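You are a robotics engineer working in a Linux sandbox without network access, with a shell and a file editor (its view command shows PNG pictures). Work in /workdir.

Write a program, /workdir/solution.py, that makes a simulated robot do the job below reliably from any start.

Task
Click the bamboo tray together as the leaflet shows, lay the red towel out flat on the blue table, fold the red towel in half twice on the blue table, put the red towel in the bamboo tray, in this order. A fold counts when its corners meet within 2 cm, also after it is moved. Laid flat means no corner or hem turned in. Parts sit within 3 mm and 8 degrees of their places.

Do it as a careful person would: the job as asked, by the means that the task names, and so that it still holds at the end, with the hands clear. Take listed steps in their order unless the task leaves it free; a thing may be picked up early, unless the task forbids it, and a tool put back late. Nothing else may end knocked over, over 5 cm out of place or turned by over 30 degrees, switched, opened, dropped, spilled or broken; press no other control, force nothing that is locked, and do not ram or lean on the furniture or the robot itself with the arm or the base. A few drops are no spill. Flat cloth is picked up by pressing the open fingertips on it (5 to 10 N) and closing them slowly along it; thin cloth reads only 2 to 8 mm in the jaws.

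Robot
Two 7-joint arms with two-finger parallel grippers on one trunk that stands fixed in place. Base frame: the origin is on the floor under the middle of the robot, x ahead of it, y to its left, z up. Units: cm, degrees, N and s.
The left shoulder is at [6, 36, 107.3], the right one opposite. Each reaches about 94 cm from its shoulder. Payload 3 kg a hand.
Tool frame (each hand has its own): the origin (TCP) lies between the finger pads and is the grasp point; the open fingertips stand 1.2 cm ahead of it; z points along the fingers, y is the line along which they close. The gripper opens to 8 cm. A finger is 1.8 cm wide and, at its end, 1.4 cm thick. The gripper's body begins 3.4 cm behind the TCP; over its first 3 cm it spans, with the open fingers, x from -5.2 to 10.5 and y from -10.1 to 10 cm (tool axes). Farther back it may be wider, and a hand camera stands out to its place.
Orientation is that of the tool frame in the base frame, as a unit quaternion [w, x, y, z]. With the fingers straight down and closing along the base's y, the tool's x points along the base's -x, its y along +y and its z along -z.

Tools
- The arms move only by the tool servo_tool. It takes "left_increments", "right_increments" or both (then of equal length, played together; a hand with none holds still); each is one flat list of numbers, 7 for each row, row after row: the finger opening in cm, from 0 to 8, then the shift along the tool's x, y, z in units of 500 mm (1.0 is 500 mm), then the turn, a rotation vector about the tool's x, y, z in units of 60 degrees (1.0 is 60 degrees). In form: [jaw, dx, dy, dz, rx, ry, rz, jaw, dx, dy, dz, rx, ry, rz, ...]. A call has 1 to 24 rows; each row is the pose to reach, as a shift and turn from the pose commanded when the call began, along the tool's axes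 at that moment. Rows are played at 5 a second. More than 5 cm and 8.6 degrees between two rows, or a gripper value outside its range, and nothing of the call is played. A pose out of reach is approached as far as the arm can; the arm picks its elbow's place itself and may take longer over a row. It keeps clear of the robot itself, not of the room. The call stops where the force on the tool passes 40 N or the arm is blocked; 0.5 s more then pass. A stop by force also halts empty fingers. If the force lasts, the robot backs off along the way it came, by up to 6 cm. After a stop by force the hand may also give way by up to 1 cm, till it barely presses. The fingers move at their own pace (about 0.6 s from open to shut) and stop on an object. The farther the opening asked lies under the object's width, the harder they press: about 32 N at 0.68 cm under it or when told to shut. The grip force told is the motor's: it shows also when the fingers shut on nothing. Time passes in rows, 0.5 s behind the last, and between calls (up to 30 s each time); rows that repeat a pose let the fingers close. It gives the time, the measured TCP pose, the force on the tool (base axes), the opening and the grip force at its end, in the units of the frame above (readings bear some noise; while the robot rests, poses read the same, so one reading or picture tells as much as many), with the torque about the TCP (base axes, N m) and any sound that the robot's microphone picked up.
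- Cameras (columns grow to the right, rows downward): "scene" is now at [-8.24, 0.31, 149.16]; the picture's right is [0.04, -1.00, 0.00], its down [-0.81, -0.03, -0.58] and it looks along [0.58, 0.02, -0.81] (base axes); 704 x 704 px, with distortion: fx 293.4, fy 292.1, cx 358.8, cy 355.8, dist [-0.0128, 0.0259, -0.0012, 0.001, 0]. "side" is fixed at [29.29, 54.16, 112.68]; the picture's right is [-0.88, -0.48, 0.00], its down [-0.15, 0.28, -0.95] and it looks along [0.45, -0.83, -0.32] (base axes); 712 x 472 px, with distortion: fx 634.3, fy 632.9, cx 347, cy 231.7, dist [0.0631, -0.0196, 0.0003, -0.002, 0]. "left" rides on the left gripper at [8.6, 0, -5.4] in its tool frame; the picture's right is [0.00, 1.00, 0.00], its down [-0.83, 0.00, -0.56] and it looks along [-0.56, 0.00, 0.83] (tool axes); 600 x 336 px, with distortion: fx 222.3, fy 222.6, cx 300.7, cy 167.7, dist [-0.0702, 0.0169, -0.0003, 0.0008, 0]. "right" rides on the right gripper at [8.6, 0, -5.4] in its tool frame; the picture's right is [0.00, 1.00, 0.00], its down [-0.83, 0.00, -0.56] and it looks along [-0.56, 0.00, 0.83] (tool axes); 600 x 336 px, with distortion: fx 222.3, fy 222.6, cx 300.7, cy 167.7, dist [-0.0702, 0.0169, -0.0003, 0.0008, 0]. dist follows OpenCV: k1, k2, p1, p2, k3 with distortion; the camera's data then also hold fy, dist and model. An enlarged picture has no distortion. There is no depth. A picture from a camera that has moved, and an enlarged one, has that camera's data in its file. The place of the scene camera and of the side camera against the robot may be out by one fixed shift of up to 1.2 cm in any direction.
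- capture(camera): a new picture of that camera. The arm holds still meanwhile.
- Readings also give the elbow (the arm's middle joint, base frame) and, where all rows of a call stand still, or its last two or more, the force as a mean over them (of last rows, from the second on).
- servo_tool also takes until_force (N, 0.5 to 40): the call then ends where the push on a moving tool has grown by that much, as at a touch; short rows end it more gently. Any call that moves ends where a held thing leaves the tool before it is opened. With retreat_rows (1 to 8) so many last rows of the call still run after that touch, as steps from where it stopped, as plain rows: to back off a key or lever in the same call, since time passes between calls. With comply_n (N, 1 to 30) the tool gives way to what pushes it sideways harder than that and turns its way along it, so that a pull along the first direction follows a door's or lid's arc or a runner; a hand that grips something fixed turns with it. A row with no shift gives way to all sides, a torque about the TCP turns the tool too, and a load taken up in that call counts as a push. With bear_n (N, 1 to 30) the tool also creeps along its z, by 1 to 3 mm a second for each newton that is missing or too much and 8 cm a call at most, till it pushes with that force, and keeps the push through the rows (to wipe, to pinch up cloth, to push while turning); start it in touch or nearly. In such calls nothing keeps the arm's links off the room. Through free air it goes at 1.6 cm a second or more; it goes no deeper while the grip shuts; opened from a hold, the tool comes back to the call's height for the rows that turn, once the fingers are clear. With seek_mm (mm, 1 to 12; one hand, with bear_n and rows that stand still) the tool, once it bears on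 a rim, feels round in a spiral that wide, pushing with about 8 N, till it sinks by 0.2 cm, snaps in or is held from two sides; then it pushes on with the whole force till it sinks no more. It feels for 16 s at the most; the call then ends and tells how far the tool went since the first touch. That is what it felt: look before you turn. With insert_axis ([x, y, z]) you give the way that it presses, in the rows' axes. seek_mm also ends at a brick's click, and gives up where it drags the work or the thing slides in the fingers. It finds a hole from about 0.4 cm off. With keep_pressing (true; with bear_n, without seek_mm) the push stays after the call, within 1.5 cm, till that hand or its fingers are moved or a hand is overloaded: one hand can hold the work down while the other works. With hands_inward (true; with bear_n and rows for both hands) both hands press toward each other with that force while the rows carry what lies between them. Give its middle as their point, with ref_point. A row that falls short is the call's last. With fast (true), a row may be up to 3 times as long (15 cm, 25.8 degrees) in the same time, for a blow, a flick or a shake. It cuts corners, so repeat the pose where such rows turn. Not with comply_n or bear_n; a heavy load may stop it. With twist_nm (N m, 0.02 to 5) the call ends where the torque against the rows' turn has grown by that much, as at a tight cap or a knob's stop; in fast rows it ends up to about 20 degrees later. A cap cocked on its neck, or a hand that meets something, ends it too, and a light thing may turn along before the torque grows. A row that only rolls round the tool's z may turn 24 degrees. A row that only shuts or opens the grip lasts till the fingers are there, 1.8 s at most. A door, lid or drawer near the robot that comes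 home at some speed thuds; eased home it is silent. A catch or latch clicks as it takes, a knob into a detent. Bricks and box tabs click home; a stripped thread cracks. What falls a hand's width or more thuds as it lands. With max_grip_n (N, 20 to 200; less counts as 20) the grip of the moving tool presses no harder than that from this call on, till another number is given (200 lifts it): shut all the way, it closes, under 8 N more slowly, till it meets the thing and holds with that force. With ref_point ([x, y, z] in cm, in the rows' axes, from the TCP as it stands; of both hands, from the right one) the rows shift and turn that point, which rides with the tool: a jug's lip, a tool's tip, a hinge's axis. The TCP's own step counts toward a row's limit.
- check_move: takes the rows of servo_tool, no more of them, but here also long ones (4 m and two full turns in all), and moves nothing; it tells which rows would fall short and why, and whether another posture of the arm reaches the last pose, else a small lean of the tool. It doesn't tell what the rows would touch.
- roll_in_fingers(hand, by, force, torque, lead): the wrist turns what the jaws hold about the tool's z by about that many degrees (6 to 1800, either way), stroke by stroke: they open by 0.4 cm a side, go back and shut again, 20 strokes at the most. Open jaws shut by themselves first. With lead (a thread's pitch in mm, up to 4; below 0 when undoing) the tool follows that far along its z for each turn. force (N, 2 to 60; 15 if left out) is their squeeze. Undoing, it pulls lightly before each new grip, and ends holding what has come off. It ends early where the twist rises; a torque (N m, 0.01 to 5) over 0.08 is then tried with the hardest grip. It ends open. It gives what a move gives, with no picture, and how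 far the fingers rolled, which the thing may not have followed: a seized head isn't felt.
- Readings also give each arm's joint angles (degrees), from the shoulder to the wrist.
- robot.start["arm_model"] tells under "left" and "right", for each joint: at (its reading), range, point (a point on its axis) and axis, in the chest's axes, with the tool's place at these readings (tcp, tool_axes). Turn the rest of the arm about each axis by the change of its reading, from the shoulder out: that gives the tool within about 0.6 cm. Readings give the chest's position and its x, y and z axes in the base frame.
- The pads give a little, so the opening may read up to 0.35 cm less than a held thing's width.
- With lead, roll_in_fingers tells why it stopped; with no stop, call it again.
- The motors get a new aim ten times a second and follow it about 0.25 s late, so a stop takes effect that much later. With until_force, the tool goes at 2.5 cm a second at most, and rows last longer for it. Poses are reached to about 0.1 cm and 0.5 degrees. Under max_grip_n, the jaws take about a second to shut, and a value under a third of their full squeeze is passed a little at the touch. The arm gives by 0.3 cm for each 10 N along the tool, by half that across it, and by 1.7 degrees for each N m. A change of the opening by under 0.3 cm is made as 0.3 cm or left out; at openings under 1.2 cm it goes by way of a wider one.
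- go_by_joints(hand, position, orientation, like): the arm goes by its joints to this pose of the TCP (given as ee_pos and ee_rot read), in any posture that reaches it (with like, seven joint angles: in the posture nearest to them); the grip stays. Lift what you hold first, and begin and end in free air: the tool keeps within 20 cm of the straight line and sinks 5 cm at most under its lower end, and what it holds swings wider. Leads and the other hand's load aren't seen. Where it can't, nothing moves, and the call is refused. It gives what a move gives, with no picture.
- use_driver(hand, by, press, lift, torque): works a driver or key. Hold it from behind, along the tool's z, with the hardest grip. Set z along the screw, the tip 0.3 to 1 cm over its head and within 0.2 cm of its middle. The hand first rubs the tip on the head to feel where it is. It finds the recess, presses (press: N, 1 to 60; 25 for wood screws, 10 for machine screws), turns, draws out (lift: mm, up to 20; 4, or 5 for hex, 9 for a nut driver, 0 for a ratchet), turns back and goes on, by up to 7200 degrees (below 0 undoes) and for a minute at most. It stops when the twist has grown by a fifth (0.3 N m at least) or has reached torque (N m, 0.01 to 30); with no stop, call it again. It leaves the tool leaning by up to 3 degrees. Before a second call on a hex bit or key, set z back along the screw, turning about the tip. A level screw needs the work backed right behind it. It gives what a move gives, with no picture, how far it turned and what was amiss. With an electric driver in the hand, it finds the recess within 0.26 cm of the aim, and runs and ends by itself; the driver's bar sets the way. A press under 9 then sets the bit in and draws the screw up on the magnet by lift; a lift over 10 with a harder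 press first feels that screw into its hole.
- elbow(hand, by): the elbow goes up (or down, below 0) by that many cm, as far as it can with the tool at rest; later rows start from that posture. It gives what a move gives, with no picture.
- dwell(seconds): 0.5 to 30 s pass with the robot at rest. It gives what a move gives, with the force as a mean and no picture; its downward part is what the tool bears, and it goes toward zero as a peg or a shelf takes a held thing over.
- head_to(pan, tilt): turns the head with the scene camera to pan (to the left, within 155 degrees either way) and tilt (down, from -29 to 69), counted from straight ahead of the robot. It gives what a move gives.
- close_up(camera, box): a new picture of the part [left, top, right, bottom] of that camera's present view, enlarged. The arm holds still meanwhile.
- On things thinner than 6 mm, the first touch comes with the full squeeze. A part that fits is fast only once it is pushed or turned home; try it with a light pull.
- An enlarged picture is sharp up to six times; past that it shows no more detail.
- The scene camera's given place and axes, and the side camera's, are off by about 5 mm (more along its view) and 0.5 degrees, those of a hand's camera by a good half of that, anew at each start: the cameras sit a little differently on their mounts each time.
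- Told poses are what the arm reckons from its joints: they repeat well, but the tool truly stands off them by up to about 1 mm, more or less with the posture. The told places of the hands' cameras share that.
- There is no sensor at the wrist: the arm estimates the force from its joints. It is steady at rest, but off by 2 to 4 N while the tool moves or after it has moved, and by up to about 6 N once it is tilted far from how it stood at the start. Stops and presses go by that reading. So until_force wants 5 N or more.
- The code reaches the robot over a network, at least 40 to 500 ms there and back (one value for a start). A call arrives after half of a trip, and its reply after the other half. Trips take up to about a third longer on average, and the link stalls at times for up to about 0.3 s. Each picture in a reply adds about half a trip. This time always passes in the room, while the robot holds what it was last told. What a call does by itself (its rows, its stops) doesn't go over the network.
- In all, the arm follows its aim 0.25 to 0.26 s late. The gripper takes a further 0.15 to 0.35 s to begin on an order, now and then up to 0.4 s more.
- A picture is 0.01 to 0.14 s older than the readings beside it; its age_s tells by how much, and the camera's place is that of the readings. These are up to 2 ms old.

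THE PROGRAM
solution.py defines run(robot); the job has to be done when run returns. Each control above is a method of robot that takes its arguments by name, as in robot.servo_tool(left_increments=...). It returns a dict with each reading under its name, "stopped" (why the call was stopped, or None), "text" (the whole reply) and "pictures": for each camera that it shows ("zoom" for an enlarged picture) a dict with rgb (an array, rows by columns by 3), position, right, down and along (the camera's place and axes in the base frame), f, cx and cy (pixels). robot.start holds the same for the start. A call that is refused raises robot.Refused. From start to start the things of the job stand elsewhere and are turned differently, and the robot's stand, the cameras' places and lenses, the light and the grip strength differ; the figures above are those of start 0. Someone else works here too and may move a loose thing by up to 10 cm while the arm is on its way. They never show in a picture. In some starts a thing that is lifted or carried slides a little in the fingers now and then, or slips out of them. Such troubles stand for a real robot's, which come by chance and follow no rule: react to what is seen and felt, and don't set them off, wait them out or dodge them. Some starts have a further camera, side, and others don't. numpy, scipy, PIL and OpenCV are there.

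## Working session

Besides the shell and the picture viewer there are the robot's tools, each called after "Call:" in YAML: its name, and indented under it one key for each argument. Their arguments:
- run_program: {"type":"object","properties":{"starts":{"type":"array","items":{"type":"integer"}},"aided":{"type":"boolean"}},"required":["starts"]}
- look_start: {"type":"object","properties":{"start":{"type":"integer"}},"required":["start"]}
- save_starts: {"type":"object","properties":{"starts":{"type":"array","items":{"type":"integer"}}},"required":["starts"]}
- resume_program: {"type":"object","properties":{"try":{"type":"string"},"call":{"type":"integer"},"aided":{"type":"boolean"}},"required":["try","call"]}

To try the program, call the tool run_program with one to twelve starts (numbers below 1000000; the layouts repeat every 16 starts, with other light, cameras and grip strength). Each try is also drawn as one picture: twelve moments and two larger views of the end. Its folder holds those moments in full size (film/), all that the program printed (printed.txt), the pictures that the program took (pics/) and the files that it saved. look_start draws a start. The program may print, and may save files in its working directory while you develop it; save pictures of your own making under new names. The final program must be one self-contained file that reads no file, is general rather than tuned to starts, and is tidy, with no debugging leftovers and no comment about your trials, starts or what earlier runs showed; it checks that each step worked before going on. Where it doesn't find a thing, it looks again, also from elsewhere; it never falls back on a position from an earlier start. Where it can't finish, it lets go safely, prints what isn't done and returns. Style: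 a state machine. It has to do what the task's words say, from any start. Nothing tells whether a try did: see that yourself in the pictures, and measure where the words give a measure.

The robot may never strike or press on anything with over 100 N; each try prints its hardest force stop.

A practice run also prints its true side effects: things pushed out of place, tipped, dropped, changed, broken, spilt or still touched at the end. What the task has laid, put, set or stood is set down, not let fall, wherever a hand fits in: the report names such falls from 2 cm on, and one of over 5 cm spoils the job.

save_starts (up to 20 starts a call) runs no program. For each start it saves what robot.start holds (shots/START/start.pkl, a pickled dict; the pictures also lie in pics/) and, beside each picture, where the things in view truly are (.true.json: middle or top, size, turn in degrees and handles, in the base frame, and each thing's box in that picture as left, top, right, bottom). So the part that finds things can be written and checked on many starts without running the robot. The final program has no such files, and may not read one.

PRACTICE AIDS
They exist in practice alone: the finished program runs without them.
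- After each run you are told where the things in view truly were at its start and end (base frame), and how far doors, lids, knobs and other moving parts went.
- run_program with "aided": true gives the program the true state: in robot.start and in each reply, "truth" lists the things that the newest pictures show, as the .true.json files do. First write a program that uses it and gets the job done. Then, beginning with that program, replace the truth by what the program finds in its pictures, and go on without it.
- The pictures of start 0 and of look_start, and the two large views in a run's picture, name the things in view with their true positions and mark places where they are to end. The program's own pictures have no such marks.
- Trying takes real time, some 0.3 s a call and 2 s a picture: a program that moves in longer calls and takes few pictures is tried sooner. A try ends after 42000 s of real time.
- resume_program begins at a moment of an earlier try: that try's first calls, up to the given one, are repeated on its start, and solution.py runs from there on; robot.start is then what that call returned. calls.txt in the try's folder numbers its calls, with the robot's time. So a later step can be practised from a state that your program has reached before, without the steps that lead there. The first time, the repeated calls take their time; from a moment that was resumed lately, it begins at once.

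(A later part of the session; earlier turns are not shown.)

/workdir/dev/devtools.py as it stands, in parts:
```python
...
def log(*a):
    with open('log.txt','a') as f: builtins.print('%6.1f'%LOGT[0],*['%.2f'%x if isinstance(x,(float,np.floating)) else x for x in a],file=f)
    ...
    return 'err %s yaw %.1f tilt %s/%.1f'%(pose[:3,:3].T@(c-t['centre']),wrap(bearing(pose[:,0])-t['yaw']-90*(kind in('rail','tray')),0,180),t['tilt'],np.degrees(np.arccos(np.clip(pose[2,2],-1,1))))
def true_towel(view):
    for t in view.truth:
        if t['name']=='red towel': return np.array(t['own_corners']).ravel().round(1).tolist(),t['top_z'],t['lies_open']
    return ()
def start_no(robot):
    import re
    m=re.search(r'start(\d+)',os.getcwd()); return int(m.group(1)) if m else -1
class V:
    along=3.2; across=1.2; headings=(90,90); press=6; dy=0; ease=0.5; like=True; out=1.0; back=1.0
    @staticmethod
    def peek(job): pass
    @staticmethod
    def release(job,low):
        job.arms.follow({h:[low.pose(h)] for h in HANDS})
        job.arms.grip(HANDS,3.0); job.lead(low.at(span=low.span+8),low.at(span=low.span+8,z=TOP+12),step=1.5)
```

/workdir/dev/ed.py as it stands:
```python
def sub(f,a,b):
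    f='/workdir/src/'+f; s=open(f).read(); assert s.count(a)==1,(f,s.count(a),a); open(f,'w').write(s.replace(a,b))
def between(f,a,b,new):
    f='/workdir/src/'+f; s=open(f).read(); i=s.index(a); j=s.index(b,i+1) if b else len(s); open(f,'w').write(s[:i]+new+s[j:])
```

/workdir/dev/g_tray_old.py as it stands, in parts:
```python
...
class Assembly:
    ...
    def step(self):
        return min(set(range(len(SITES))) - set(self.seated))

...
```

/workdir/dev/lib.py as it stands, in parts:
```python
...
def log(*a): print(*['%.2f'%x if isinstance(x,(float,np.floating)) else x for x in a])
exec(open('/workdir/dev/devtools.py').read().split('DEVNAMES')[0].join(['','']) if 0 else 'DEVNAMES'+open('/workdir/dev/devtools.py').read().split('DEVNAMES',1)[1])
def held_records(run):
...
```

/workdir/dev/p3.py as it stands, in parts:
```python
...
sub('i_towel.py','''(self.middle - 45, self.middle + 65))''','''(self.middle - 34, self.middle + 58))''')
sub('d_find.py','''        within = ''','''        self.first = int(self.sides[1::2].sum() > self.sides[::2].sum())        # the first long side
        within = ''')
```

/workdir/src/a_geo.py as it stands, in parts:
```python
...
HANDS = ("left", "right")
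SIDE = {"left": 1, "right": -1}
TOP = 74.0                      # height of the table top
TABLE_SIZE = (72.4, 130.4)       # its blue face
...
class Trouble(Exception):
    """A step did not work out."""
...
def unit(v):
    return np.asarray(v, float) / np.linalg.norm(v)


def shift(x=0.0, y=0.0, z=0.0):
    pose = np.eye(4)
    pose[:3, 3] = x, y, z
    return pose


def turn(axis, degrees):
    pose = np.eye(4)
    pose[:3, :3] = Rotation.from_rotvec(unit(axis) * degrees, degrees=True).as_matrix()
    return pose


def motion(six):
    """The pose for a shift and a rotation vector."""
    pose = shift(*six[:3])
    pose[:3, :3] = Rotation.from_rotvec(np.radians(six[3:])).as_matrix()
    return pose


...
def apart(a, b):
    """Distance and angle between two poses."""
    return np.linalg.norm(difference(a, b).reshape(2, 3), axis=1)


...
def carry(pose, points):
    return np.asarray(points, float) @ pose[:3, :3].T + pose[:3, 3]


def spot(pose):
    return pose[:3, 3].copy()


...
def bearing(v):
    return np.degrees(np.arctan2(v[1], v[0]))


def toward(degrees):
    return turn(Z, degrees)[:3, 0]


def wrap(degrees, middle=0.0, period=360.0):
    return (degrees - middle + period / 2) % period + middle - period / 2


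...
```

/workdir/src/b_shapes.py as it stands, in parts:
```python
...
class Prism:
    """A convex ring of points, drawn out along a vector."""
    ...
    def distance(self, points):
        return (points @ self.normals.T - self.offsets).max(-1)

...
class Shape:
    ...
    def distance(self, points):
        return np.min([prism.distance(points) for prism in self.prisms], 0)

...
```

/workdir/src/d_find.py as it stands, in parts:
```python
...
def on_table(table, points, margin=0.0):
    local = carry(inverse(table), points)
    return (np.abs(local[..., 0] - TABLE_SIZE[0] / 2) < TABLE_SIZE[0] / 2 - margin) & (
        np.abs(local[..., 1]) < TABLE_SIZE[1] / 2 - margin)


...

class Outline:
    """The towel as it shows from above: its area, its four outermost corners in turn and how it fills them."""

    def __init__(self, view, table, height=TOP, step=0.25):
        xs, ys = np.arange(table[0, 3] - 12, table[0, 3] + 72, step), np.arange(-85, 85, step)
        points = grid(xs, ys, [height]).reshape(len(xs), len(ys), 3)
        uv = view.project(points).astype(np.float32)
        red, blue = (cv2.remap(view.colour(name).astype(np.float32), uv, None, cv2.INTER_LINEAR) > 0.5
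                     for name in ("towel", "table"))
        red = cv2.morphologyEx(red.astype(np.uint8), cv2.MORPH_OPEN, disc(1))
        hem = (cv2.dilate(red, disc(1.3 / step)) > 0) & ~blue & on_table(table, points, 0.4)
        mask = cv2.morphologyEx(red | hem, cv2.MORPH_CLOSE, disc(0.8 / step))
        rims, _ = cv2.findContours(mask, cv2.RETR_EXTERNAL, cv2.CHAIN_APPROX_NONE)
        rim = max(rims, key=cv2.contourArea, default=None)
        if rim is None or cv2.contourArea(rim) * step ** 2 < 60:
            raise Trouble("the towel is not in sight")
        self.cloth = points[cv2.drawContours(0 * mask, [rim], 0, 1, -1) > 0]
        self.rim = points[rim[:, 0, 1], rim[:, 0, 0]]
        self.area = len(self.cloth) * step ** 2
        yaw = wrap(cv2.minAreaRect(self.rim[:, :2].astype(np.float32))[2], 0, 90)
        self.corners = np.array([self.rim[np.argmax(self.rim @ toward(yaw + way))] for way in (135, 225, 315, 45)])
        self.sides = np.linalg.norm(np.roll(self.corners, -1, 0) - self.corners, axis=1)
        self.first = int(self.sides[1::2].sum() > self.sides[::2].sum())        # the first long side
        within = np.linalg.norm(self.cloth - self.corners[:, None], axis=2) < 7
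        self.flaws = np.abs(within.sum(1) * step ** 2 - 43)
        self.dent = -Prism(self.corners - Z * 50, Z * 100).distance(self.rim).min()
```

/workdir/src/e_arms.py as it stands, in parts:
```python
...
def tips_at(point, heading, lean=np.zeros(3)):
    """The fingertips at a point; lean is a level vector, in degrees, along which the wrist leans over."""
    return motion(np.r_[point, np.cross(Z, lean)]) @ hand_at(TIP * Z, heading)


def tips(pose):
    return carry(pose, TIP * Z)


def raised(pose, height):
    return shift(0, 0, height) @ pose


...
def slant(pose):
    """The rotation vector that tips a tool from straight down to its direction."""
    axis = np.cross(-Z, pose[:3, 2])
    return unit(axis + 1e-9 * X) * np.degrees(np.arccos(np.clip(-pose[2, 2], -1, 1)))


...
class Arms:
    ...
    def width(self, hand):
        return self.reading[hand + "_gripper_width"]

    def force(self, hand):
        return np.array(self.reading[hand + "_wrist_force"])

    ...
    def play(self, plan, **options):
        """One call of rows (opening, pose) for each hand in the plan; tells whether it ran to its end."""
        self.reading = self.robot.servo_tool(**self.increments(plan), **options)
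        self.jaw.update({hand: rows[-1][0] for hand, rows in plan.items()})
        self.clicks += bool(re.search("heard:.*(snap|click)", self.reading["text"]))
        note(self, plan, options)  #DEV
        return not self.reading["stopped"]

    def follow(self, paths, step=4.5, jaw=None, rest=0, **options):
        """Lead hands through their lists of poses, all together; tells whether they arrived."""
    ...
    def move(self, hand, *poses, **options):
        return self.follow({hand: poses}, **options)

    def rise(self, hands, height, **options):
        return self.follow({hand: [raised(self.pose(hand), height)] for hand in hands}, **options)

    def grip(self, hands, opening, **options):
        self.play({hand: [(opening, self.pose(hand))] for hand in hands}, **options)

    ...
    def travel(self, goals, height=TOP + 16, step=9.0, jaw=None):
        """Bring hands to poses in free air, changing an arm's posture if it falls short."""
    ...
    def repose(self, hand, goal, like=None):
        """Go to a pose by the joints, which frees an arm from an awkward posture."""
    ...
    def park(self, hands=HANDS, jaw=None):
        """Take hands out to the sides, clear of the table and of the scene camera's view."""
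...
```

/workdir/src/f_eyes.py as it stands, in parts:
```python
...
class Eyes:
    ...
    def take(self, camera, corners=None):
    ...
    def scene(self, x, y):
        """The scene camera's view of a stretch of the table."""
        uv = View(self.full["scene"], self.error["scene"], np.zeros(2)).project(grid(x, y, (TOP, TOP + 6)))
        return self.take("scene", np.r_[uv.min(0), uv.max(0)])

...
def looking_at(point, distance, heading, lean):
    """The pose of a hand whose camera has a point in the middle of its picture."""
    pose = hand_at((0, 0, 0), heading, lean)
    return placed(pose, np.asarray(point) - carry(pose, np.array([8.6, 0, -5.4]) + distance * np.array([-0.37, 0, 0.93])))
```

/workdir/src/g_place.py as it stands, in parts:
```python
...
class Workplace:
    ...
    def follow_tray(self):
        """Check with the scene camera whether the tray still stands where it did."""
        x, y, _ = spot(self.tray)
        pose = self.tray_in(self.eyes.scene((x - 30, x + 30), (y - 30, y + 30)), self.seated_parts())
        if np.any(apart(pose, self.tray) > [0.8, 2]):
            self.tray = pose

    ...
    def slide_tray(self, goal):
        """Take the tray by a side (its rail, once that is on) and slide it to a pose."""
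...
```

View /workdir/dev/m.png

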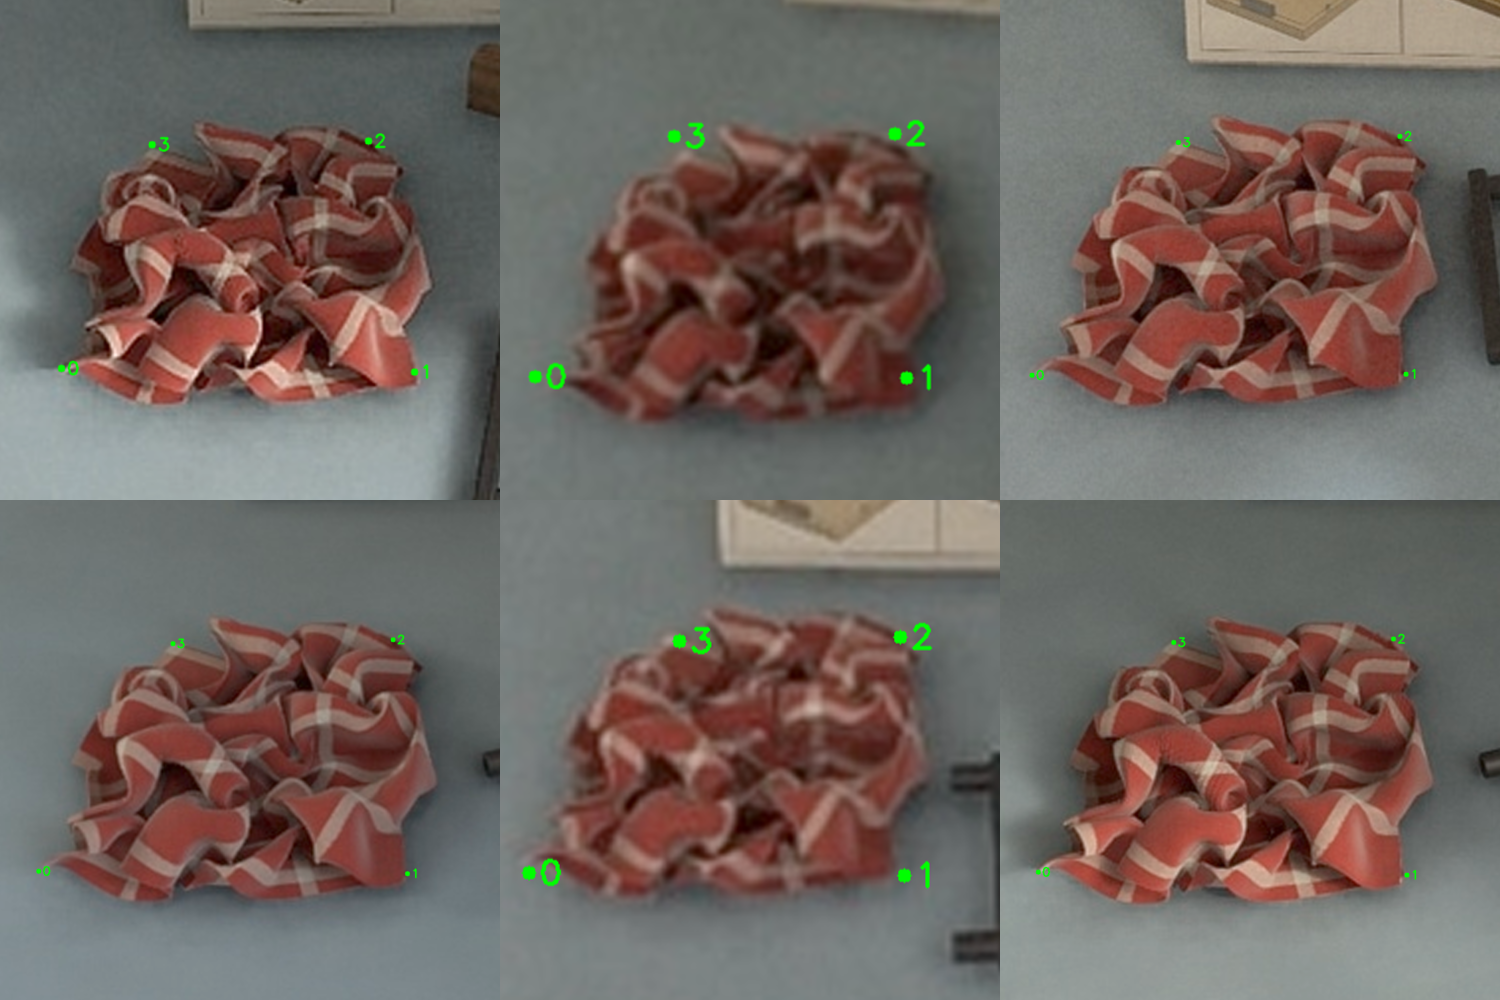

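```bash
cd /workdir && for r in 014_start13 014_start9 005_start36; do echo == $r; (cat runs/$r/log.txt 2>/dev/null || cat runs/$r/printed.txt) | tail -22 | cut -c1-200; done; cat runs/019_start2/log.txt | sed -n 8,30p | cut -c1-220
```

```text
== 014_start13
   0.0 == look_round
   2.4 Traceback (most recent call last):
  File "solution.py", line 1060, in run
    log('==',state.__name__); state=state()
                                    ~~~~~^^
  File "solution.py", line 747, in look_round
    view = self.eyes.scene((26, 118), (-84, 74))
  File "solution.py", line 683, in scene
    return self.take("scene", np.r_[uv.min(0), uv.max(0)])
           ~~~~~~~~~^^^^^^^^^^^^^^^^^^^^^^^^^^^^^^^^^^^^^^
  File "solution.py", line 677, in take
    keep(self, camera, view)  #DEV
    ~~~~^^^^^^^^^^^^^^^^^^^^
  File "solution.py", line 1041, in keep
    r=eyes.arms.reading; LOGT[0]=r['t']; NPIC[0]+=1
                                 ~^^^^^
KeyError: 't'

== 014_start9
   0.0 == look_round
   2.6 Traceback (most recent call last):
  File "solution.py", line 1060, in run
    log('==',state.__name__); state=state()
                                    ~~~~~^^
  File "solution.py", line 747, in look_round
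    view = self.eyes.scene((26, 118), (-84, 74))
  File "solution.py", line 683, in scene
    return self.take("scene", np.r_[uv.min(0), uv.max(0)])
           ~~~~~~~~~^^^^^^^^^^^^^^^^^^^^^^^^^^^^^^^^^^^^^^
  File "solution.py", line 677, in take
    keep(self, camera, view)  #DEV
    ~~~~^^^^^^^^^^^^^^^^^^^^
  File "solution.py", line 1041, in keep
    r=eyes.arms.reading; LOGT[0]=r['t']; NPIC[0]+=1
                                 ~^^^^^
KeyError: 't'

== 005_start36
start 36 00:26:54
 towel [[49.7, 30.1, 76.2], [51.1, 10.4, 74.1], [70.0, 12.7, 74.5], [70.1, 26.8, 74.1]] 80.2 0.23
 towel [[49.7, 30.1, 76.2], [51.1, 10.4, 74.1], [70.0, 12.7, 74.5], [70.1, 26.8, 74.1]] 80.2 0.23
 towel [[49.7, 30.1, 76.2], [51.1, 10.4, 74.1], [70.0, 12.7, 74.5], [70.1, 26.8, 74.1]] 80.2 0.23
 t 16.1 left [50.44, 31.02, 90.03] F [-0.1, -1.6, 0.1] w 7.99 0.0 stop None [] real 31.7
 t 16.1 right [51.82, 9.98, 90.08] F [-0.1, -0.4, 0.5] w 7.99 0.1 stop None [] real 31.7
closed t 29.6 left [51.62, 28.76, 75.44] F [0.2, 0.6, 6.8] w 0.49 30.3 stop None [] real 145.2
closed t 29.6 right [52.53, 12.06, 75.75] F [0.3, 0.6, 6.9] w 0.63 4.0 stop None [] real 145.2
 towel [[51.2, 32.3, 87.0], [48.3, 7.9, 74.2], [70.4, 11.8, 74.6], [70.2, 26.8, 74.1]] 87.5 0.26
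 towel [[51.2, 32.3, 87.0], [48.4, 7.9, 74.2], [70.5, 11.7, 74.6], [70.2, 26.8, 74.1]] 87.5 0.26
 t 35.8 left [51.48, 33.04, 115.24] F [1.1, -18.1, -1.7] w 0.43 30.2 stop None [] real 202.6
 t 35.8 right [52.23, -0.29, 115.49] F [-0.7, 18.2, -1.2] w 0.33 30.5 stop None [] real 202.6
 towel [[51.1, 33.7, 117.2], [52.8, 4.2, 103.2], [52.5, 3.0, 78.2], [49.0, 27.5, 79.2]] 117.2 0.12
stopped stopped in row 4 (right hand): the force on the tool passed its limit at 50 N (the readings are from after the stop); the commanded pose is now the measured one
 t 38.2 left [51.4, 33.67, 115.34] F [0.2, -0.1, -0.5] w 0.33 29.7 stop stopped in row 4 (right hand): the force on the tool passed its limit at 50 N (the readings are from after the stop); the comman
 t 38.2 right [51.86, -3.91, 115.75] F [0.6, 0.2, 0.0] w 0.0 20.8 stop stopped in row 4 (right hand): the force on the tool passed its limit at 50 N (the readings are from after the stop); the command
 towel [[50.9, 34.4, 117.2], [55.6, 32.3, 83.0], [53.6, 33.0, 75.2], [62.2, 28.2, 75.9]] 117.2 0.11
end 00:30:48
  32.8   towel 7 1.03 [49.76 35.25 49.75 34.5 ] [3.5  0.56 2.75 3.62] 1.11
  32.8    seen [46.95 49.5  45.95 -0.25 81.2  -0.5  81.45 49.25] true [45.8, -0.7, 74.1, 81.2, -0.6, 74.1, 81.4, 49.2, 74.1, 45.9, 49.3, 74.1] 74.20 1.00
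  32.8   corners -16.21 Hold(middle=array([47.65, 24.6 , 74.7 ]), way=np.float64(88.84848110603627), span=np.float64(43.360049236310054), headings=(90, 90), lean=array([-0.,  0.,  0.]))
  46.5   pinch [('left', array([48.1, 44. , 74.2]), 0.23), ('right', array([47.4 ,  5.28, 74.22]), 0.23)]
  52.5   stretched 39.49 0.23 0.23 [-1.7 -1.3  1.2] [ 1.9  1.3 -3.4]
  69.4   towel 8 0.95 [46.27 33.5  49.03 33.36] [0.25 1.44 0.62 3.69] 1.25
  69.4    seen [41.2  49.   42.7   2.75 76.2   2.75 74.45 51.75] true [42.3, 2.5, 74.1, 75.8, 2.2, 74.2, 74.4, 51.7, 74.1, 39.9, 48.7, 74.1] 76.40 0.95
  69.4 FLAT False
  69.4   corners -15.31 Hold(middle=array([43.14, 25.91, 74.7 ]), way=np.float64(91.85759037032028), span=np.float64(39.874317931224006), headings=(90, 90), lean=array([-0., -0.,  0.]))
  83.2   pinch [('left', array([42.5 , 43.58, 74.24]), 0.23), ('right', array([43.71,  8.35, 74.36]), 0.59)]
  89.2   stretched 35.90 0.23 0.23 [-0.3  1.7  1.8] [ 0.4  0.1 -2.7]
 106.3   towel 9 0.90 [44.62 31.77 49.31 32.72] [1.   0.31 0.44 2.5 ] 2.02
 106.3    seen [41.2  47.25 44.45  2.75 76.2   1.75 73.7  51.  ] true [45.5, 5.3, 74.1, 75.9, 1.6, 74.2, 73.6, 50.8, 74.1, 40.5, 47.4, 74.1] 77.10 0.90
 106.3 FLAT False
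 106.3 END real 557.64 cpu 5.32
```

```bash
cd /workdir && cp -r src /tmp/src_before_cloth2 && cd dev && python3 - <<'E'
from ed import *
between('d_find.py','        yaw = wrap(cv2.minAreaRect(self.rim',None,'''        self.corners = widest_four(self.rim[cv2.convexHull(rim, returnPoints=False)[:, 0]])
        self.sides = np.linalg.norm(np.roll(self.corners, -1, 0) - self.corners, axis=1)
        self.first = int(self.sides[1::2].sum() > self.sides[::2].sum())        # the first long side
        within = np.linalg.norm(self.cloth - self.corners[:, None], axis=2) < 7
        self.flaws = np.abs(within.sum(1) * step ** 2 - 43)
        self.dent = -Prism(self.corners - Z * 50, Z * 100).distance(self.rim).min()

    def square_corner(self, k):
        """A corner of an outline that lies square to the table, from the two edges that meet in it."""
        near = self.rim[np.linalg.norm(self.rim - self.corners[k], axis=1) < 6]
        outward = toward(135 + 90 * k).round() + Z
        return np.sort(near * outward, 0)[-len(near) // 3:].mean(0) * outward
''')
sub('d_find.py','''class Outline:
    """The towel as it shows from above: its area, its four outermost corners in turn and how it fills them."""
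''','''def widest_four(hull):
    """The four points of a convex ring that span the largest area: near left, near right, far right, far left."""
    lever = np.cross(hull[None, :, None] - hull[:, None, None], hull[None, None] - hull[:, None, None])[..., 2]
    a, c = np.unravel_index(np.ptp(lever, axis=2).argmax(), lever.shape[:2])
    four = hull[[a, lever[a, c].argmin(), c, lever[a, c].argmax()]]
    return max((np.roll(four, k, 0) for k in range(4)),
               key=lambda ring: sum(corner @ toward(135 + 90 * k) for k, corner in enumerate(ring)))


class Outline:
    """The towel as it shows from above: its area, its four outermost corners in turn and how it fills them."""
''')
E
cat > /workdir/src/i_towel.py <<'E'


# ---------------------------------------------------------------- the towel

LENGTH, WIDTH = 49.9, 35.4      # of the towel
LOW = TOP + 0.7                 # fingertips just above flat cloth
PINCH = 4.5                     # opening of the fingers for a pinch
MARGIN = 2.6                    # a fold leaves the towel about this far from the table's edge
OVERHANG = 1.9                  # so much cloth beyond the table's edge lets a finger get under it
SCOOP = 45                      # lean of the hands that take cloth at the table's edge
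BESIDE = 2.3                    # how far from the ends of that edge they take it
OUTWARD, ALONG = (0, 180), (180, 180)
ACROSS = list(itertools.product((90, 270), repeat=2))


class Hold(collections.namedtuple("Hold", "middle way span headings lean")):
    """Both hands on the towel: the middle between their fingertips, the bearing and the distance from the
    right hand to the left, their cameras' headings counted from that bearing, and how their wrists lean."""

    def pose(self, hand):
        return tips_at(self.middle + SIDE[hand] * self.span / 2 * toward(self.way),
                       self.way + self.headings[HANDS.index(hand)], self.lean)

    def poses(self):
        return {hand: self.pose(hand) for hand in HANDS}

    def strain(self):
        return sum(strain(hand, self.pose(hand)) for hand in HANDS)

    def at(self, x=None, y=None, z=None, **changes):
        middle = [old if new is None else new for old, new in zip(self.middle, (x, y, z))]
        return self._replace(middle=np.array(middle), **changes)

    def __repr__(s): return "Hold(%s way %.0f span %.1f %s lean %s)" % (s.middle, s.way, s.span, s.headings, s.lean[:2])  #DEV
    def towards(self, other, count=4):
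        """Holds that lead evenly to another one."""
        return [Hold(*(np.add(a, np.subtract(b, a) * k / count) for a, b in zip(self, other)))
                for k in range(1, count + 1)]


def easiest(hold):
    """A hold on the table that leans about the fingers' closing line, no more than the reach asks for."""
    side = toward(hold.way + hold.headings[0])
    return min((hold.at(z=LOW + abs(lean) / 65, lean=lean * side) for lean in (0, 8, -8, 15, -15, 21, -21)),
               key=lambda option: option.strain() + np.linalg.norm(option.lean) / 100)


class Laundry(Workplace):
    """The states that lay the towel flat, fold it and put it in the tray."""

    towel = None                # its outline at the last look
    folds = 0
    depth = None                # of the folded towel, measured while all of it lay on the table
    tugs = 0                    # how often it was smoothed since it was laid down
    rumpled = ()                # where the fingers last let go of it

    @property
    def middle(self):
        """Where, along the table, both hands reach the towel best."""
        return 0.73 * self.front - 21

    def see_towel(self):
        self.arms.park(jaw=PINCH)
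        view = self.eyes.scene((self.front - 8, self.front + 58), (self.middle - 38, self.middle + 58))
        self.towel = Outline(view, self.table)
        log("  towel", view.n, self.towel.area / LENGTH / WIDTH, self.towel.sides, self.towel.flaws, self.towel.dent)  #DEV
        log("   seen", self.towel.corners[:, :2].ravel(), "true", *true_towel(view))  #DEV
        return self.towel

    def lead(self, *holds, step=3.0, **options):
        """Carry the towel through holds."""
        arrived = self.arms.follow({hand: [hold.pose(hand) for hold in holds] for hand in HANDS}, step, **options)
        if any(self.arms.jaw[hand] == 0 and self.arms.width(hand) < 0.1 for hand in HANDS):
            raise Trouble("the towel has slipped out of the fingers")
        if not arrived and "until_force" not in options:
            raise Trouble("the hands do not get through with the towel")

    def pinch(self, goals, slack=None):
        """Press open fingertips on the cloth, push it together by the slack, and shut them."""
        arms = self.arms
        arms.travel({hand: raised(goal, 8) for hand, goal in goals.items()}, jaw=PINCH)
        waiting = dict(goals)
        for _ in range(3):
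            arms.follow({hand: [goal] for hand, goal in waiting.items()}, step=2.5)
            pushed = {hand: shift(*(slack[hand] if slack else ())) @ arms.pose(hand) for hand in waiting}
            arms.play({hand: [(PINCH, arms.pose(hand))] * 3 + [(opening, pushed[hand]) for opening in (PINCH, 2.5, 0)]
                       for hand in waiting}, bear_n=8)
            log("  pinch", [(h, tips(arms.pose(h)), arms.width(h)) for h in waiting])  #DEV
            waiting = {hand: goal for hand, goal in waiting.items() if arms.width(hand) < 0.1}
            if not waiting:
                return
            arms.follow({hand: [raised(goal, 2)] * 5 for hand, goal in waiting.items()}, jaw=PINCH)
        raise Trouble("the towel does not come up in the fingers")

    def let_go(self, hands, way):
        """Open a little and stroke the pinched ridge out along the way the cloth was drawn."""
        self.arms.grip(hands, 1.6)
        self.arms.follow({hand: [shift(*(4 * way + 0.5 * Z)) @ self.arms.pose(hand)] for hand in hands}, step=1.5)
        self.arms.rise(hands, 12)

    def tug(self, hold, goal):
        """Press the fingertips on the cloth and slide it along with them."""
        arms = self.arms
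        arms.travel(hold.at(z=TOP + 7).poses(), jaw=1.3)
        self.lead(hold, step=2.5)
        steps = int(np.clip(max(apart(hold.pose(hand), goal.pose(hand)) @ [0.7, 0.15] for hand in HANDS) + 3, 4, 19))
        holds = [hold] * 4 + hold.towards(goal, steps) + [goal]
        arms.play({hand: [(1.3, step.pose(hand)) for step in holds] for hand in HANDS}, bear_n=V.press)
        log("  tugged", [(tips(arms.pose(h)), arms.force(h)) for h in HANDS])  #DEV
        arms.rise(HANDS, 8)

    def draw_towel_aside(self):
        """Draw the towel to the left by its left edge, to bare what lies under it."""
        cloth = self.see_towel().cloth
        strip = cloth[(np.abs(cloth[:, 0] - np.median(cloth[:, 0])) < 3) & on_table(self.table, cloth, 1)]
        if strip[:, 1].min() > self.table[1, 3] + 20 or strip[:, 1].max() > self.table[1, 3] + 62:
            raise Trouble(f"the {self.kind} is not in sight")
        goal = tips_at((strip[:, 0].mean(), strip[:, 1].max() - 3.5, LOW), 180)
        self.pinch({"left": goal})
        self.arms.move("left", raised(goal, 0.6), shift(0, 11, 0.6) @ goal, shift(0, 12, 0) @ goal, step=2.5)
        self.let_go(["left"], Y)
        return self.find_parts

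    def bring_tray(self, y):
        """Slide the tray near the table's front, lengthwise, unless it stands there; tells whether it did."""
        self.arms.park()
        self.follow_tray()
        goal = shift(self.front + 14.5, y, TOP) @ turn(Z, wrap(90, bearing(self.tray[:3, 0]), 180))
        there = np.all(apart(self.tray, goal) < [2, 4])
        log("  tray", spot(self.tray), bearing(self.tray[:3, 0]), "goal", spot(goal), there)  #DEV
        if not there:
            self.slide_tray(goal)
        return there

    def clear_table(self):
        """Move the tray to the right, out of the towel's way."""
        self.bring_tray(max(self.table[1, 3] - TABLE_SIZE[1] / 2 + 18, self.middle - 50))
        return self.judge_towel

    def lies_open(self):
        """Whether all four corners show, with no more than wrinkles between them."""
        towel = self.towel
        sides = np.roll(towel.sides, towel.first) - [LENGTH, WIDTH] * 2
        seen = on_table(self.table, towel.corners, 0.8)
        return (np.all((sides < 2.5) & (sides > -6)) and towel.flaws[seen].max(initial=0) < 6.5
                and towel.area > 0.87 * LENGTH * WIDTH)

    def lies_folded(self):
        """Whether the outline is that of the folds made so far."""
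        size = np.array([LENGTH / 2, WIDTH / self.folds])
        return np.all(np.abs(self.towel.sides - np.tile(size, 2)) < 3) and 0.85 < self.towel.area / size.prod() < 1.2

    def front_edge(self):
        """Both ends of the folded towel's front edge; once over the table's edge, it is reckoned from the back."""
        left, right, back = (self.towel.square_corner(k) for k in (0, 1, 3))
        if self.depth is None:
            self.depth = back[0] - left[0]
        elif min(left[0], right[0]) < self.front + 0.5:
            left[0] = right[0] = back[0] - self.depth
        return left, right

    def judge_towel(self):
        """Go on from how the towel lies."""
        self.see_towel()
        if self.folds and self.lies_folded():
            log("  front edge", *self.front_edge(), "depth", self.depth, "front", self.front)  #DEV
            if any(abs(self.front - OVERHANG - end[0]) > 0.7 for end in self.front_edge()):
                return self.draw_to_edge
            return self.fold_again if self.folds == 1 else self.stow
        self.folds = 0
        if not self.lies_open():
            return self.spread
        if not on_table(self.table, self.towel.rim, 0.4).all() or self.crease_hold().strain() > 0.3:
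            return self.drag
        slack = max(slack for slack, _ in self.lines())
        log("  slack", np.array([slack for slack, _ in self.lines()]), self.tugs)  #DEV
        if slack < 0.7 + 0.1 * self.tugs and self.towel.dent < 1.8:
            return self.fold
        return self.smooth if self.tugs < 8 else self.spread

    def holds_at(self, points, choices):
        """The ways to share two points of the cloth between the hands, each with its cost."""
        usable = self.towel.cloth[on_table(self.table, self.towel.cloth, 2)]
        near = [point if on_table(self.table, point, 0.5) else usable[np.linalg.norm(usable - point, axis=1).argmin()]
                for point in points]
        for (left, right), headings in itertools.product((near, near[::-1]), choices):
            hold = easiest(Hold((left + right) / 2, wrap(bearing(left - right), 90), np.linalg.norm(left - right),
                                headings, 0 * X))
            yield 4 * hold.strain() + (abs(hold.way - 90) / 105) ** 6 + np.linalg.norm(np.subtract(near, points)) / 2, hold

    def corner_points(self, side, along, across):
        """Points just inside both corners of a side."""
        a, b = self.towel.corners[[side, (side + 1) % 4]]
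        edge = unit(b - a)
        return [a + along * edge + across * np.cross(Z, edge), b - along * edge + across * np.cross(Z, edge)]

    def lines(self):
        """Lines along and across the open towel: how much is lost in wrinkles, and two points near the ends."""
        towel = self.towel
        for k, size in enumerate((LENGTH, WIDTH)):
            a, b, c, d = np.roll(towel.corners, -towel.first - k, 0)
            for share in (2.5 / (LENGTH + WIDTH - size), 0.5, 1 - 2.5 / (LENGTH + WIDTH - size)):
                start, way = a + (d - a) * share, unit(b + (c - b) * share - a - (d - a) * share)
                along = (towel.cloth - start)[np.abs((towel.cloth - start) @ np.cross(Z, way)) < 0.6] @ way
                yield size - np.ptp(along), [start + (along.min() + 2.2) * way, start + (along.max() - 2.2) * way]

    def smooth(self):
        """Pull the wrinkles out of the line that has most of them."""
        options = [(cost - slack, hold, slack) for slack, points in self.lines()
                   for cost, hold in self.holds_at(points, [ACROSS[0], ALONG, OUTWARD])]
        _, hold, slack = min(options, key=lambda item: item[0])
        log("  smooth", slack, hold)  #DEV
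        self.tugs += 1
        self.tug(hold, hold.at(span=hold.span + slack + 0.8))
        return self.judge_towel

    def drag(self):
        """Draw the open towel, by the side that leads, toward where it is folded."""
        towel, target = self.towel, np.array([self.front + 20.5, self.middle + 6, TOP])
        middle, edges = towel.corners.mean(0), np.roll(towel.corners, -1, 0) - towel.corners
        side = np.argmin(np.cross(Z, edges / towel.sides[:, None]) @ (target - middle))
        swing = wrap(90 - bearing(edges[towel.first] - edges[towel.first + 2]), 0, 180)
        options = []
        for cost, hold in self.holds_at(self.corner_points(side, 2.5, 2.2), [ACROSS[0], ALONG, OUTWARD]):
            goal = hold.at(*carry(shift(*target) @ turn(Z, swing), hold.middle - middle), way=hold.way + swing)
            goal = easiest(goal.at(span=hold.span + 0.5))
            options.append((cost + 4 * goal.strain(), hold, goal))
        cost, hold, goal = min(options, key=lambda item: item[0])
        log("  drag", cost, hold, goal)  #DEV
        if cost > 8:
            return self.spread
        self.tug(hold, goal)
        return self.judge_towel

    def aloft(self, hold):
        return hold.at(self.front + 20, self.middle + 5, TOP + 37, way=90, lean=-15 * X)

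    def corner_hold(self):
        """The best hold for lifting the towel: a long side, within reach, whose corners lie clean."""
        towel, options = self.towel, []
        flaws = np.minimum(towel.flaws, 15) / 10 + [
            2.5 * any(np.linalg.norm(corner - point) < 9 for point in self.rumpled) for corner in towel.corners]
        for side, length in enumerate(towel.sides):
            ends = [side, (side + 1) % 4]
            merit = (length + 8 * abs(unit(np.diff(towel.corners[ends], axis=0)[0])[0])) / 3 - flaws[ends].sum()
            options += [(cost - merit + sum(step.strain() for step in hold.towards(self.aloft(hold))), hold)
                        for cost, hold in self.holds_at(self.corner_points(side, 3.2, 1.2), ACROSS)]
        log("  corners", np.array([cost for cost, _ in options]).reshape(4, -1).min(1))  #DEV
        return min(options, key=lambda item: item[0])[1]

    def take_corners(self):
        """Pinch two corners; where they lie too close for both hands, one is drawn away first."""
        hold = self.corner_hold()
        log("  hold", hold)  #DEV
        if hold.span > 27:
            self.pinch(hold.poses(), {hand: -SIDE[hand] * PINCH / 2 * toward(hold.way) for hand in HANDS})
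            return hold.at(span=hold.span - PINCH)
        first, second = sorted(HANDS, key=lambda hand: hold.pose(hand)[0, 3])
        wide = hold.at(*(hold.middle + SIDE[first] * (28 - hold.span) / 2 * toward(hold.way)), span=28)
        self.pinch({first: hold.pose(first)})
        self.arms.move(first, raised(hold.pose(first), 3), raised(wide.pose(first), 3), step=2.5)
        V.peek(self)  #DEV
        self.pinch({second: hold.pose(second)})
        return wide

    def spread(self):
        """Lift the towel by two corners, draw them apart and lay it down again."""
        arms, x = self.arms, self.front
        if self.towel.area < 0.4 * LENGTH * WIDTH:
            arms.travel({"left": looking_at(self.towel.cloth.mean(0), 38, 180, 22)})
            self.towel = Outline(self.eyes.hand("left"), self.table, TOP + 0.8)
            log("  from above", self.towel.corners[:, :2].ravel(), self.towel.flaws)  #DEV
            arms.park()
        hold = self.take_corners()
        hold = hold.at(z=TOP + 12, span=hold.span - 1)
        high = self.aloft(hold)
        self.lead(hold, *hold.towards(high))
        self.lead(high.at(span=LENGTH - 3), step=0.3, until_force=5)
        high = high.at(span=np.linalg.norm(tips(arms.pose("left")) - tips(arms.pose("right"))) - V.ease)
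        log("  stretched", high.span, arms.width("left"), arms.width("right"), arms.force("left"), arms.force("right"))  #DEV
        if V.lay == "A":
            far = high.at(x + 42, z=TOP + 35, lean=-42 * X)
            low = high.at(x + 5, z=LOW + 0.6, lean=0 * X)
            self.lead(high, far.at(z=TOP + 37), far, rest=4)
            V.peek(self)  #DEV
            self.lead(*far.towards(low), step=2.5)
        else:
            near = high.at(x - 5, lean=0 * X)
            low = high.at(x + 36.5, z=LOW + 0.9, lean=-18 * X)
            self.lead(high, near, rest=4)
            V.peek(self)  #DEV
            self.lead(near.at(z=TOP + 26), near.at(x + 8, z=TOP + 20), low.at(x + 30, z=TOP + 8), low, step=2.5)
        low = low.at(z=low.middle[2] - 0.6)
        self.lead(low)
        self.rumpled, self.tugs = [tips(pose) for pose in low.poses().values()], 0
        arms.grip(HANDS, 3.0)
        self.lead(low.at(span=low.span + 8), low.at(span=low.span + 8, z=TOP + 12), step=1.5)
        return self.judge_towel

    def crease_hold(self):
        """The hold at both ends of the flat towel's short middle line."""
        towel, first = self.towel, self.towel.first
        ends = [(towel.corners[k] + towel.corners[(k + 1) % 4]) / 2 for k in (first, first + 2)]
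        right, left = sorted(ends, key=lambda end: end @ toward(20))
        middle, way = (left + right) / 2, unit(left - right)
        along = (towel.cloth - middle)[np.abs((towel.cloth - middle) @ np.cross(Z, way)) < 1] @ way
        middle += (along.min() + along.max()) / 2 * way + (LOW + 0.25 - TOP) * Z
        return Hold(middle, bearing(way), np.ptp(along) - 5, ALONG, -16 * way)

    def fold(self):
        """Lift the towel by its short middle line till both halves hang, and lay them down sideways."""
        hold = self.crease_hold()
        bow = (hold.middle - self.towel.corners.mean(0)) @ toward(hold.way)
        log("  crease", hold, "bow", bow)  #DEV
        self.pinch(hold.poses())
        hold = hold.at(z=TOP + 26.5)
        high = hold.at(self.front + MARGIN + WIDTH / 2 + max(bow, 0) / 2, self.middle + 19, way=0, lean=-16 * X - 14 * Y)
        low = high.at(y=self.middle - 10.5, z=LOW + 0.2, lean=-22 * X)
        self.lead(hold)
        self.lead(*hold.towards(high))
        self.lead(*high.towards(low), low.at(y=self.middle - 12.5))
        self.let_go(HANDS, -Y)
        self.folds, self.depth = 1, None
        return self.judge_towel

    def draw_to_edge(self):
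        """Slide the folded towel till its front edge stands out over the table's."""
        left, right = self.front_edge()
        way, middle = bearing(left - right), (left + right) / 2
        inset = 4.6 if middle[0] > self.front - OVERHANG else self.depth - 4.6
        hold = easiest(Hold(middle + inset * toward(way - 90), way, np.linalg.norm(left - right) - 5, OUTWARD, 0 * X))
        hold = hold.at(z=hold.middle[2] + 0.3 * self.folds)
        self.tug(hold, hold.at(self.front - OVERHANG + inset, way=90))
        return self.judge_towel

    def scoop(self):
        """Get a finger of each hand under the cloth that overhangs the table, and shut the other down on it."""
        arms, (left, right), wide = self.arms, self.front_edge(), 6.5

        def under(x, z, opening=wide):
            lower = np.array([self.front + x, (left + right)[1] / 2, TOP + z])
            return Hold(lower + turn(Y, -SCOOP)[:3, 0] * opening / 2, 90, (left - right)[1] - 2 * BESIDE, OUTWARD, -SCOOP * X)

        arms.travel(under(-4, 14).at(lean=0 * X).poses(), jaw=wide)
        arms.follow({hand: [pose] for hand, pose in under(-4, 10).poses().items()})
        for hand, like in zip(HANDS, ([25, 0, 12, 160, -120, 30, 63], [8, 20, 40, 140, -103, 45, 46])):
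            log("  posture", hand, np.round(arms.reading[hand + "_joint angles"]), apart(arms.pose(hand), under(-4, 10).pose(hand)))  #DEV
            if V.like: arms.repose(hand, under(-4, 10).pose(hand), like)
        self.lead(under(-4, -3.5), under(-0.6, -3.5), under(-0.45, 0.1), under(0.1, 0.6), step=1.5)
        V.peek(self, "left")  #DEV
        openings = [*np.arange(wide - 0.8, 1.25, -0.8), 0, 0, 0]
        arms.play({hand: [(now, under(0.1, 0.6, before).pose(hand)) for before, now in zip([wide] + openings, openings)]
                   for hand in HANDS})
        log("  clamped", [(arms.width(h), arms.force(h)) for h in HANDS], tips(arms.pose("left")))  #DEV
        V.peek(self, "left")  #DEV
        hold = under(0, 5, 0)
        self.lead(hold)
        return hold

    def withdraw(self, hold):
        """Raise the open hands from the table's edge and set them upright."""
        self.lead(hold.at(z=TOP + 10), hold.at(self.front + 10, z=TOP + 18, lean=0 * X), step=4)

    def fold_again(self):
        """Lift the towel by its front edge, lay it down with the back edge in front, and fold the one onto the other."""
        x = self.front
        taken = x + 0.1 - self.front_edge()[0][0]
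        free = WIDTH - taken
        hold = self.scoop()
        up = hold.at(x - 4.5, z=TOP + free + 2.5, lean=0 * X)
        self.lead(up.at(x + 3, lean=-10 * X))
        self.lead(up, step=1.5, rest=3)
        V.peek(self)  #DEV
        out = hold.at(x + MARGIN + free - V.loss, z=TOP + 14, lean=-10 * X)
        self.lead(up.at(z=TOP + free - 5), up.at(x + 6, z=TOP + free - 8), out, step=2.5)
        for _ in range(3):
            view = self.eyes.scene((x - 8, x + 30), (out.middle[1] - 22, out.middle[1] + 22))
            left, right = map(Outline(view, self.table).square_corner, (0, 1))
            log("  out", view.n, taken, tips(self.arms.pose("left")), "tail", left, right, *true_towel(view))  #DEV
            short = x + MARGIN - min(left[0], right[0])
            if short < 1.6:
                break
            out = out.at(out.middle[0] + short)
            self.lead(out, step=1.5)
        way = bearing(left - right)
        if abs(way - 90) > 12 or abs(short) > 4 or abs(np.linalg.norm(left - right) - LENGTH / 2) > 3:
            raise Trouble("the towel does not trail straight from the hands")
        edge, back = left - (hold.span / 2 + BESIDE) * toward(way), toward(way - 90)

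        def over(along, z, lean):
            return hold.at(*(edge + along * back + z * Z), way=way, lean=-lean * back)

        end = taken + V.back
        self.lead(over(WIDTH / 2, 14.5, 18), over(end + 3, 4.8, 38), over(end, 1.9, 38), step=2.5)
        V.peek(self, "left")  #DEV
        self.arms.grip(HANDS, 1.3)
        self.lead(over(end - 4, 4.5, 38), step=1.5)
        self.withdraw(over(end - 4, 4.5, 38))
        self.folds, self.depth = 2, None
        return self.judge_towel

    def stow(self):
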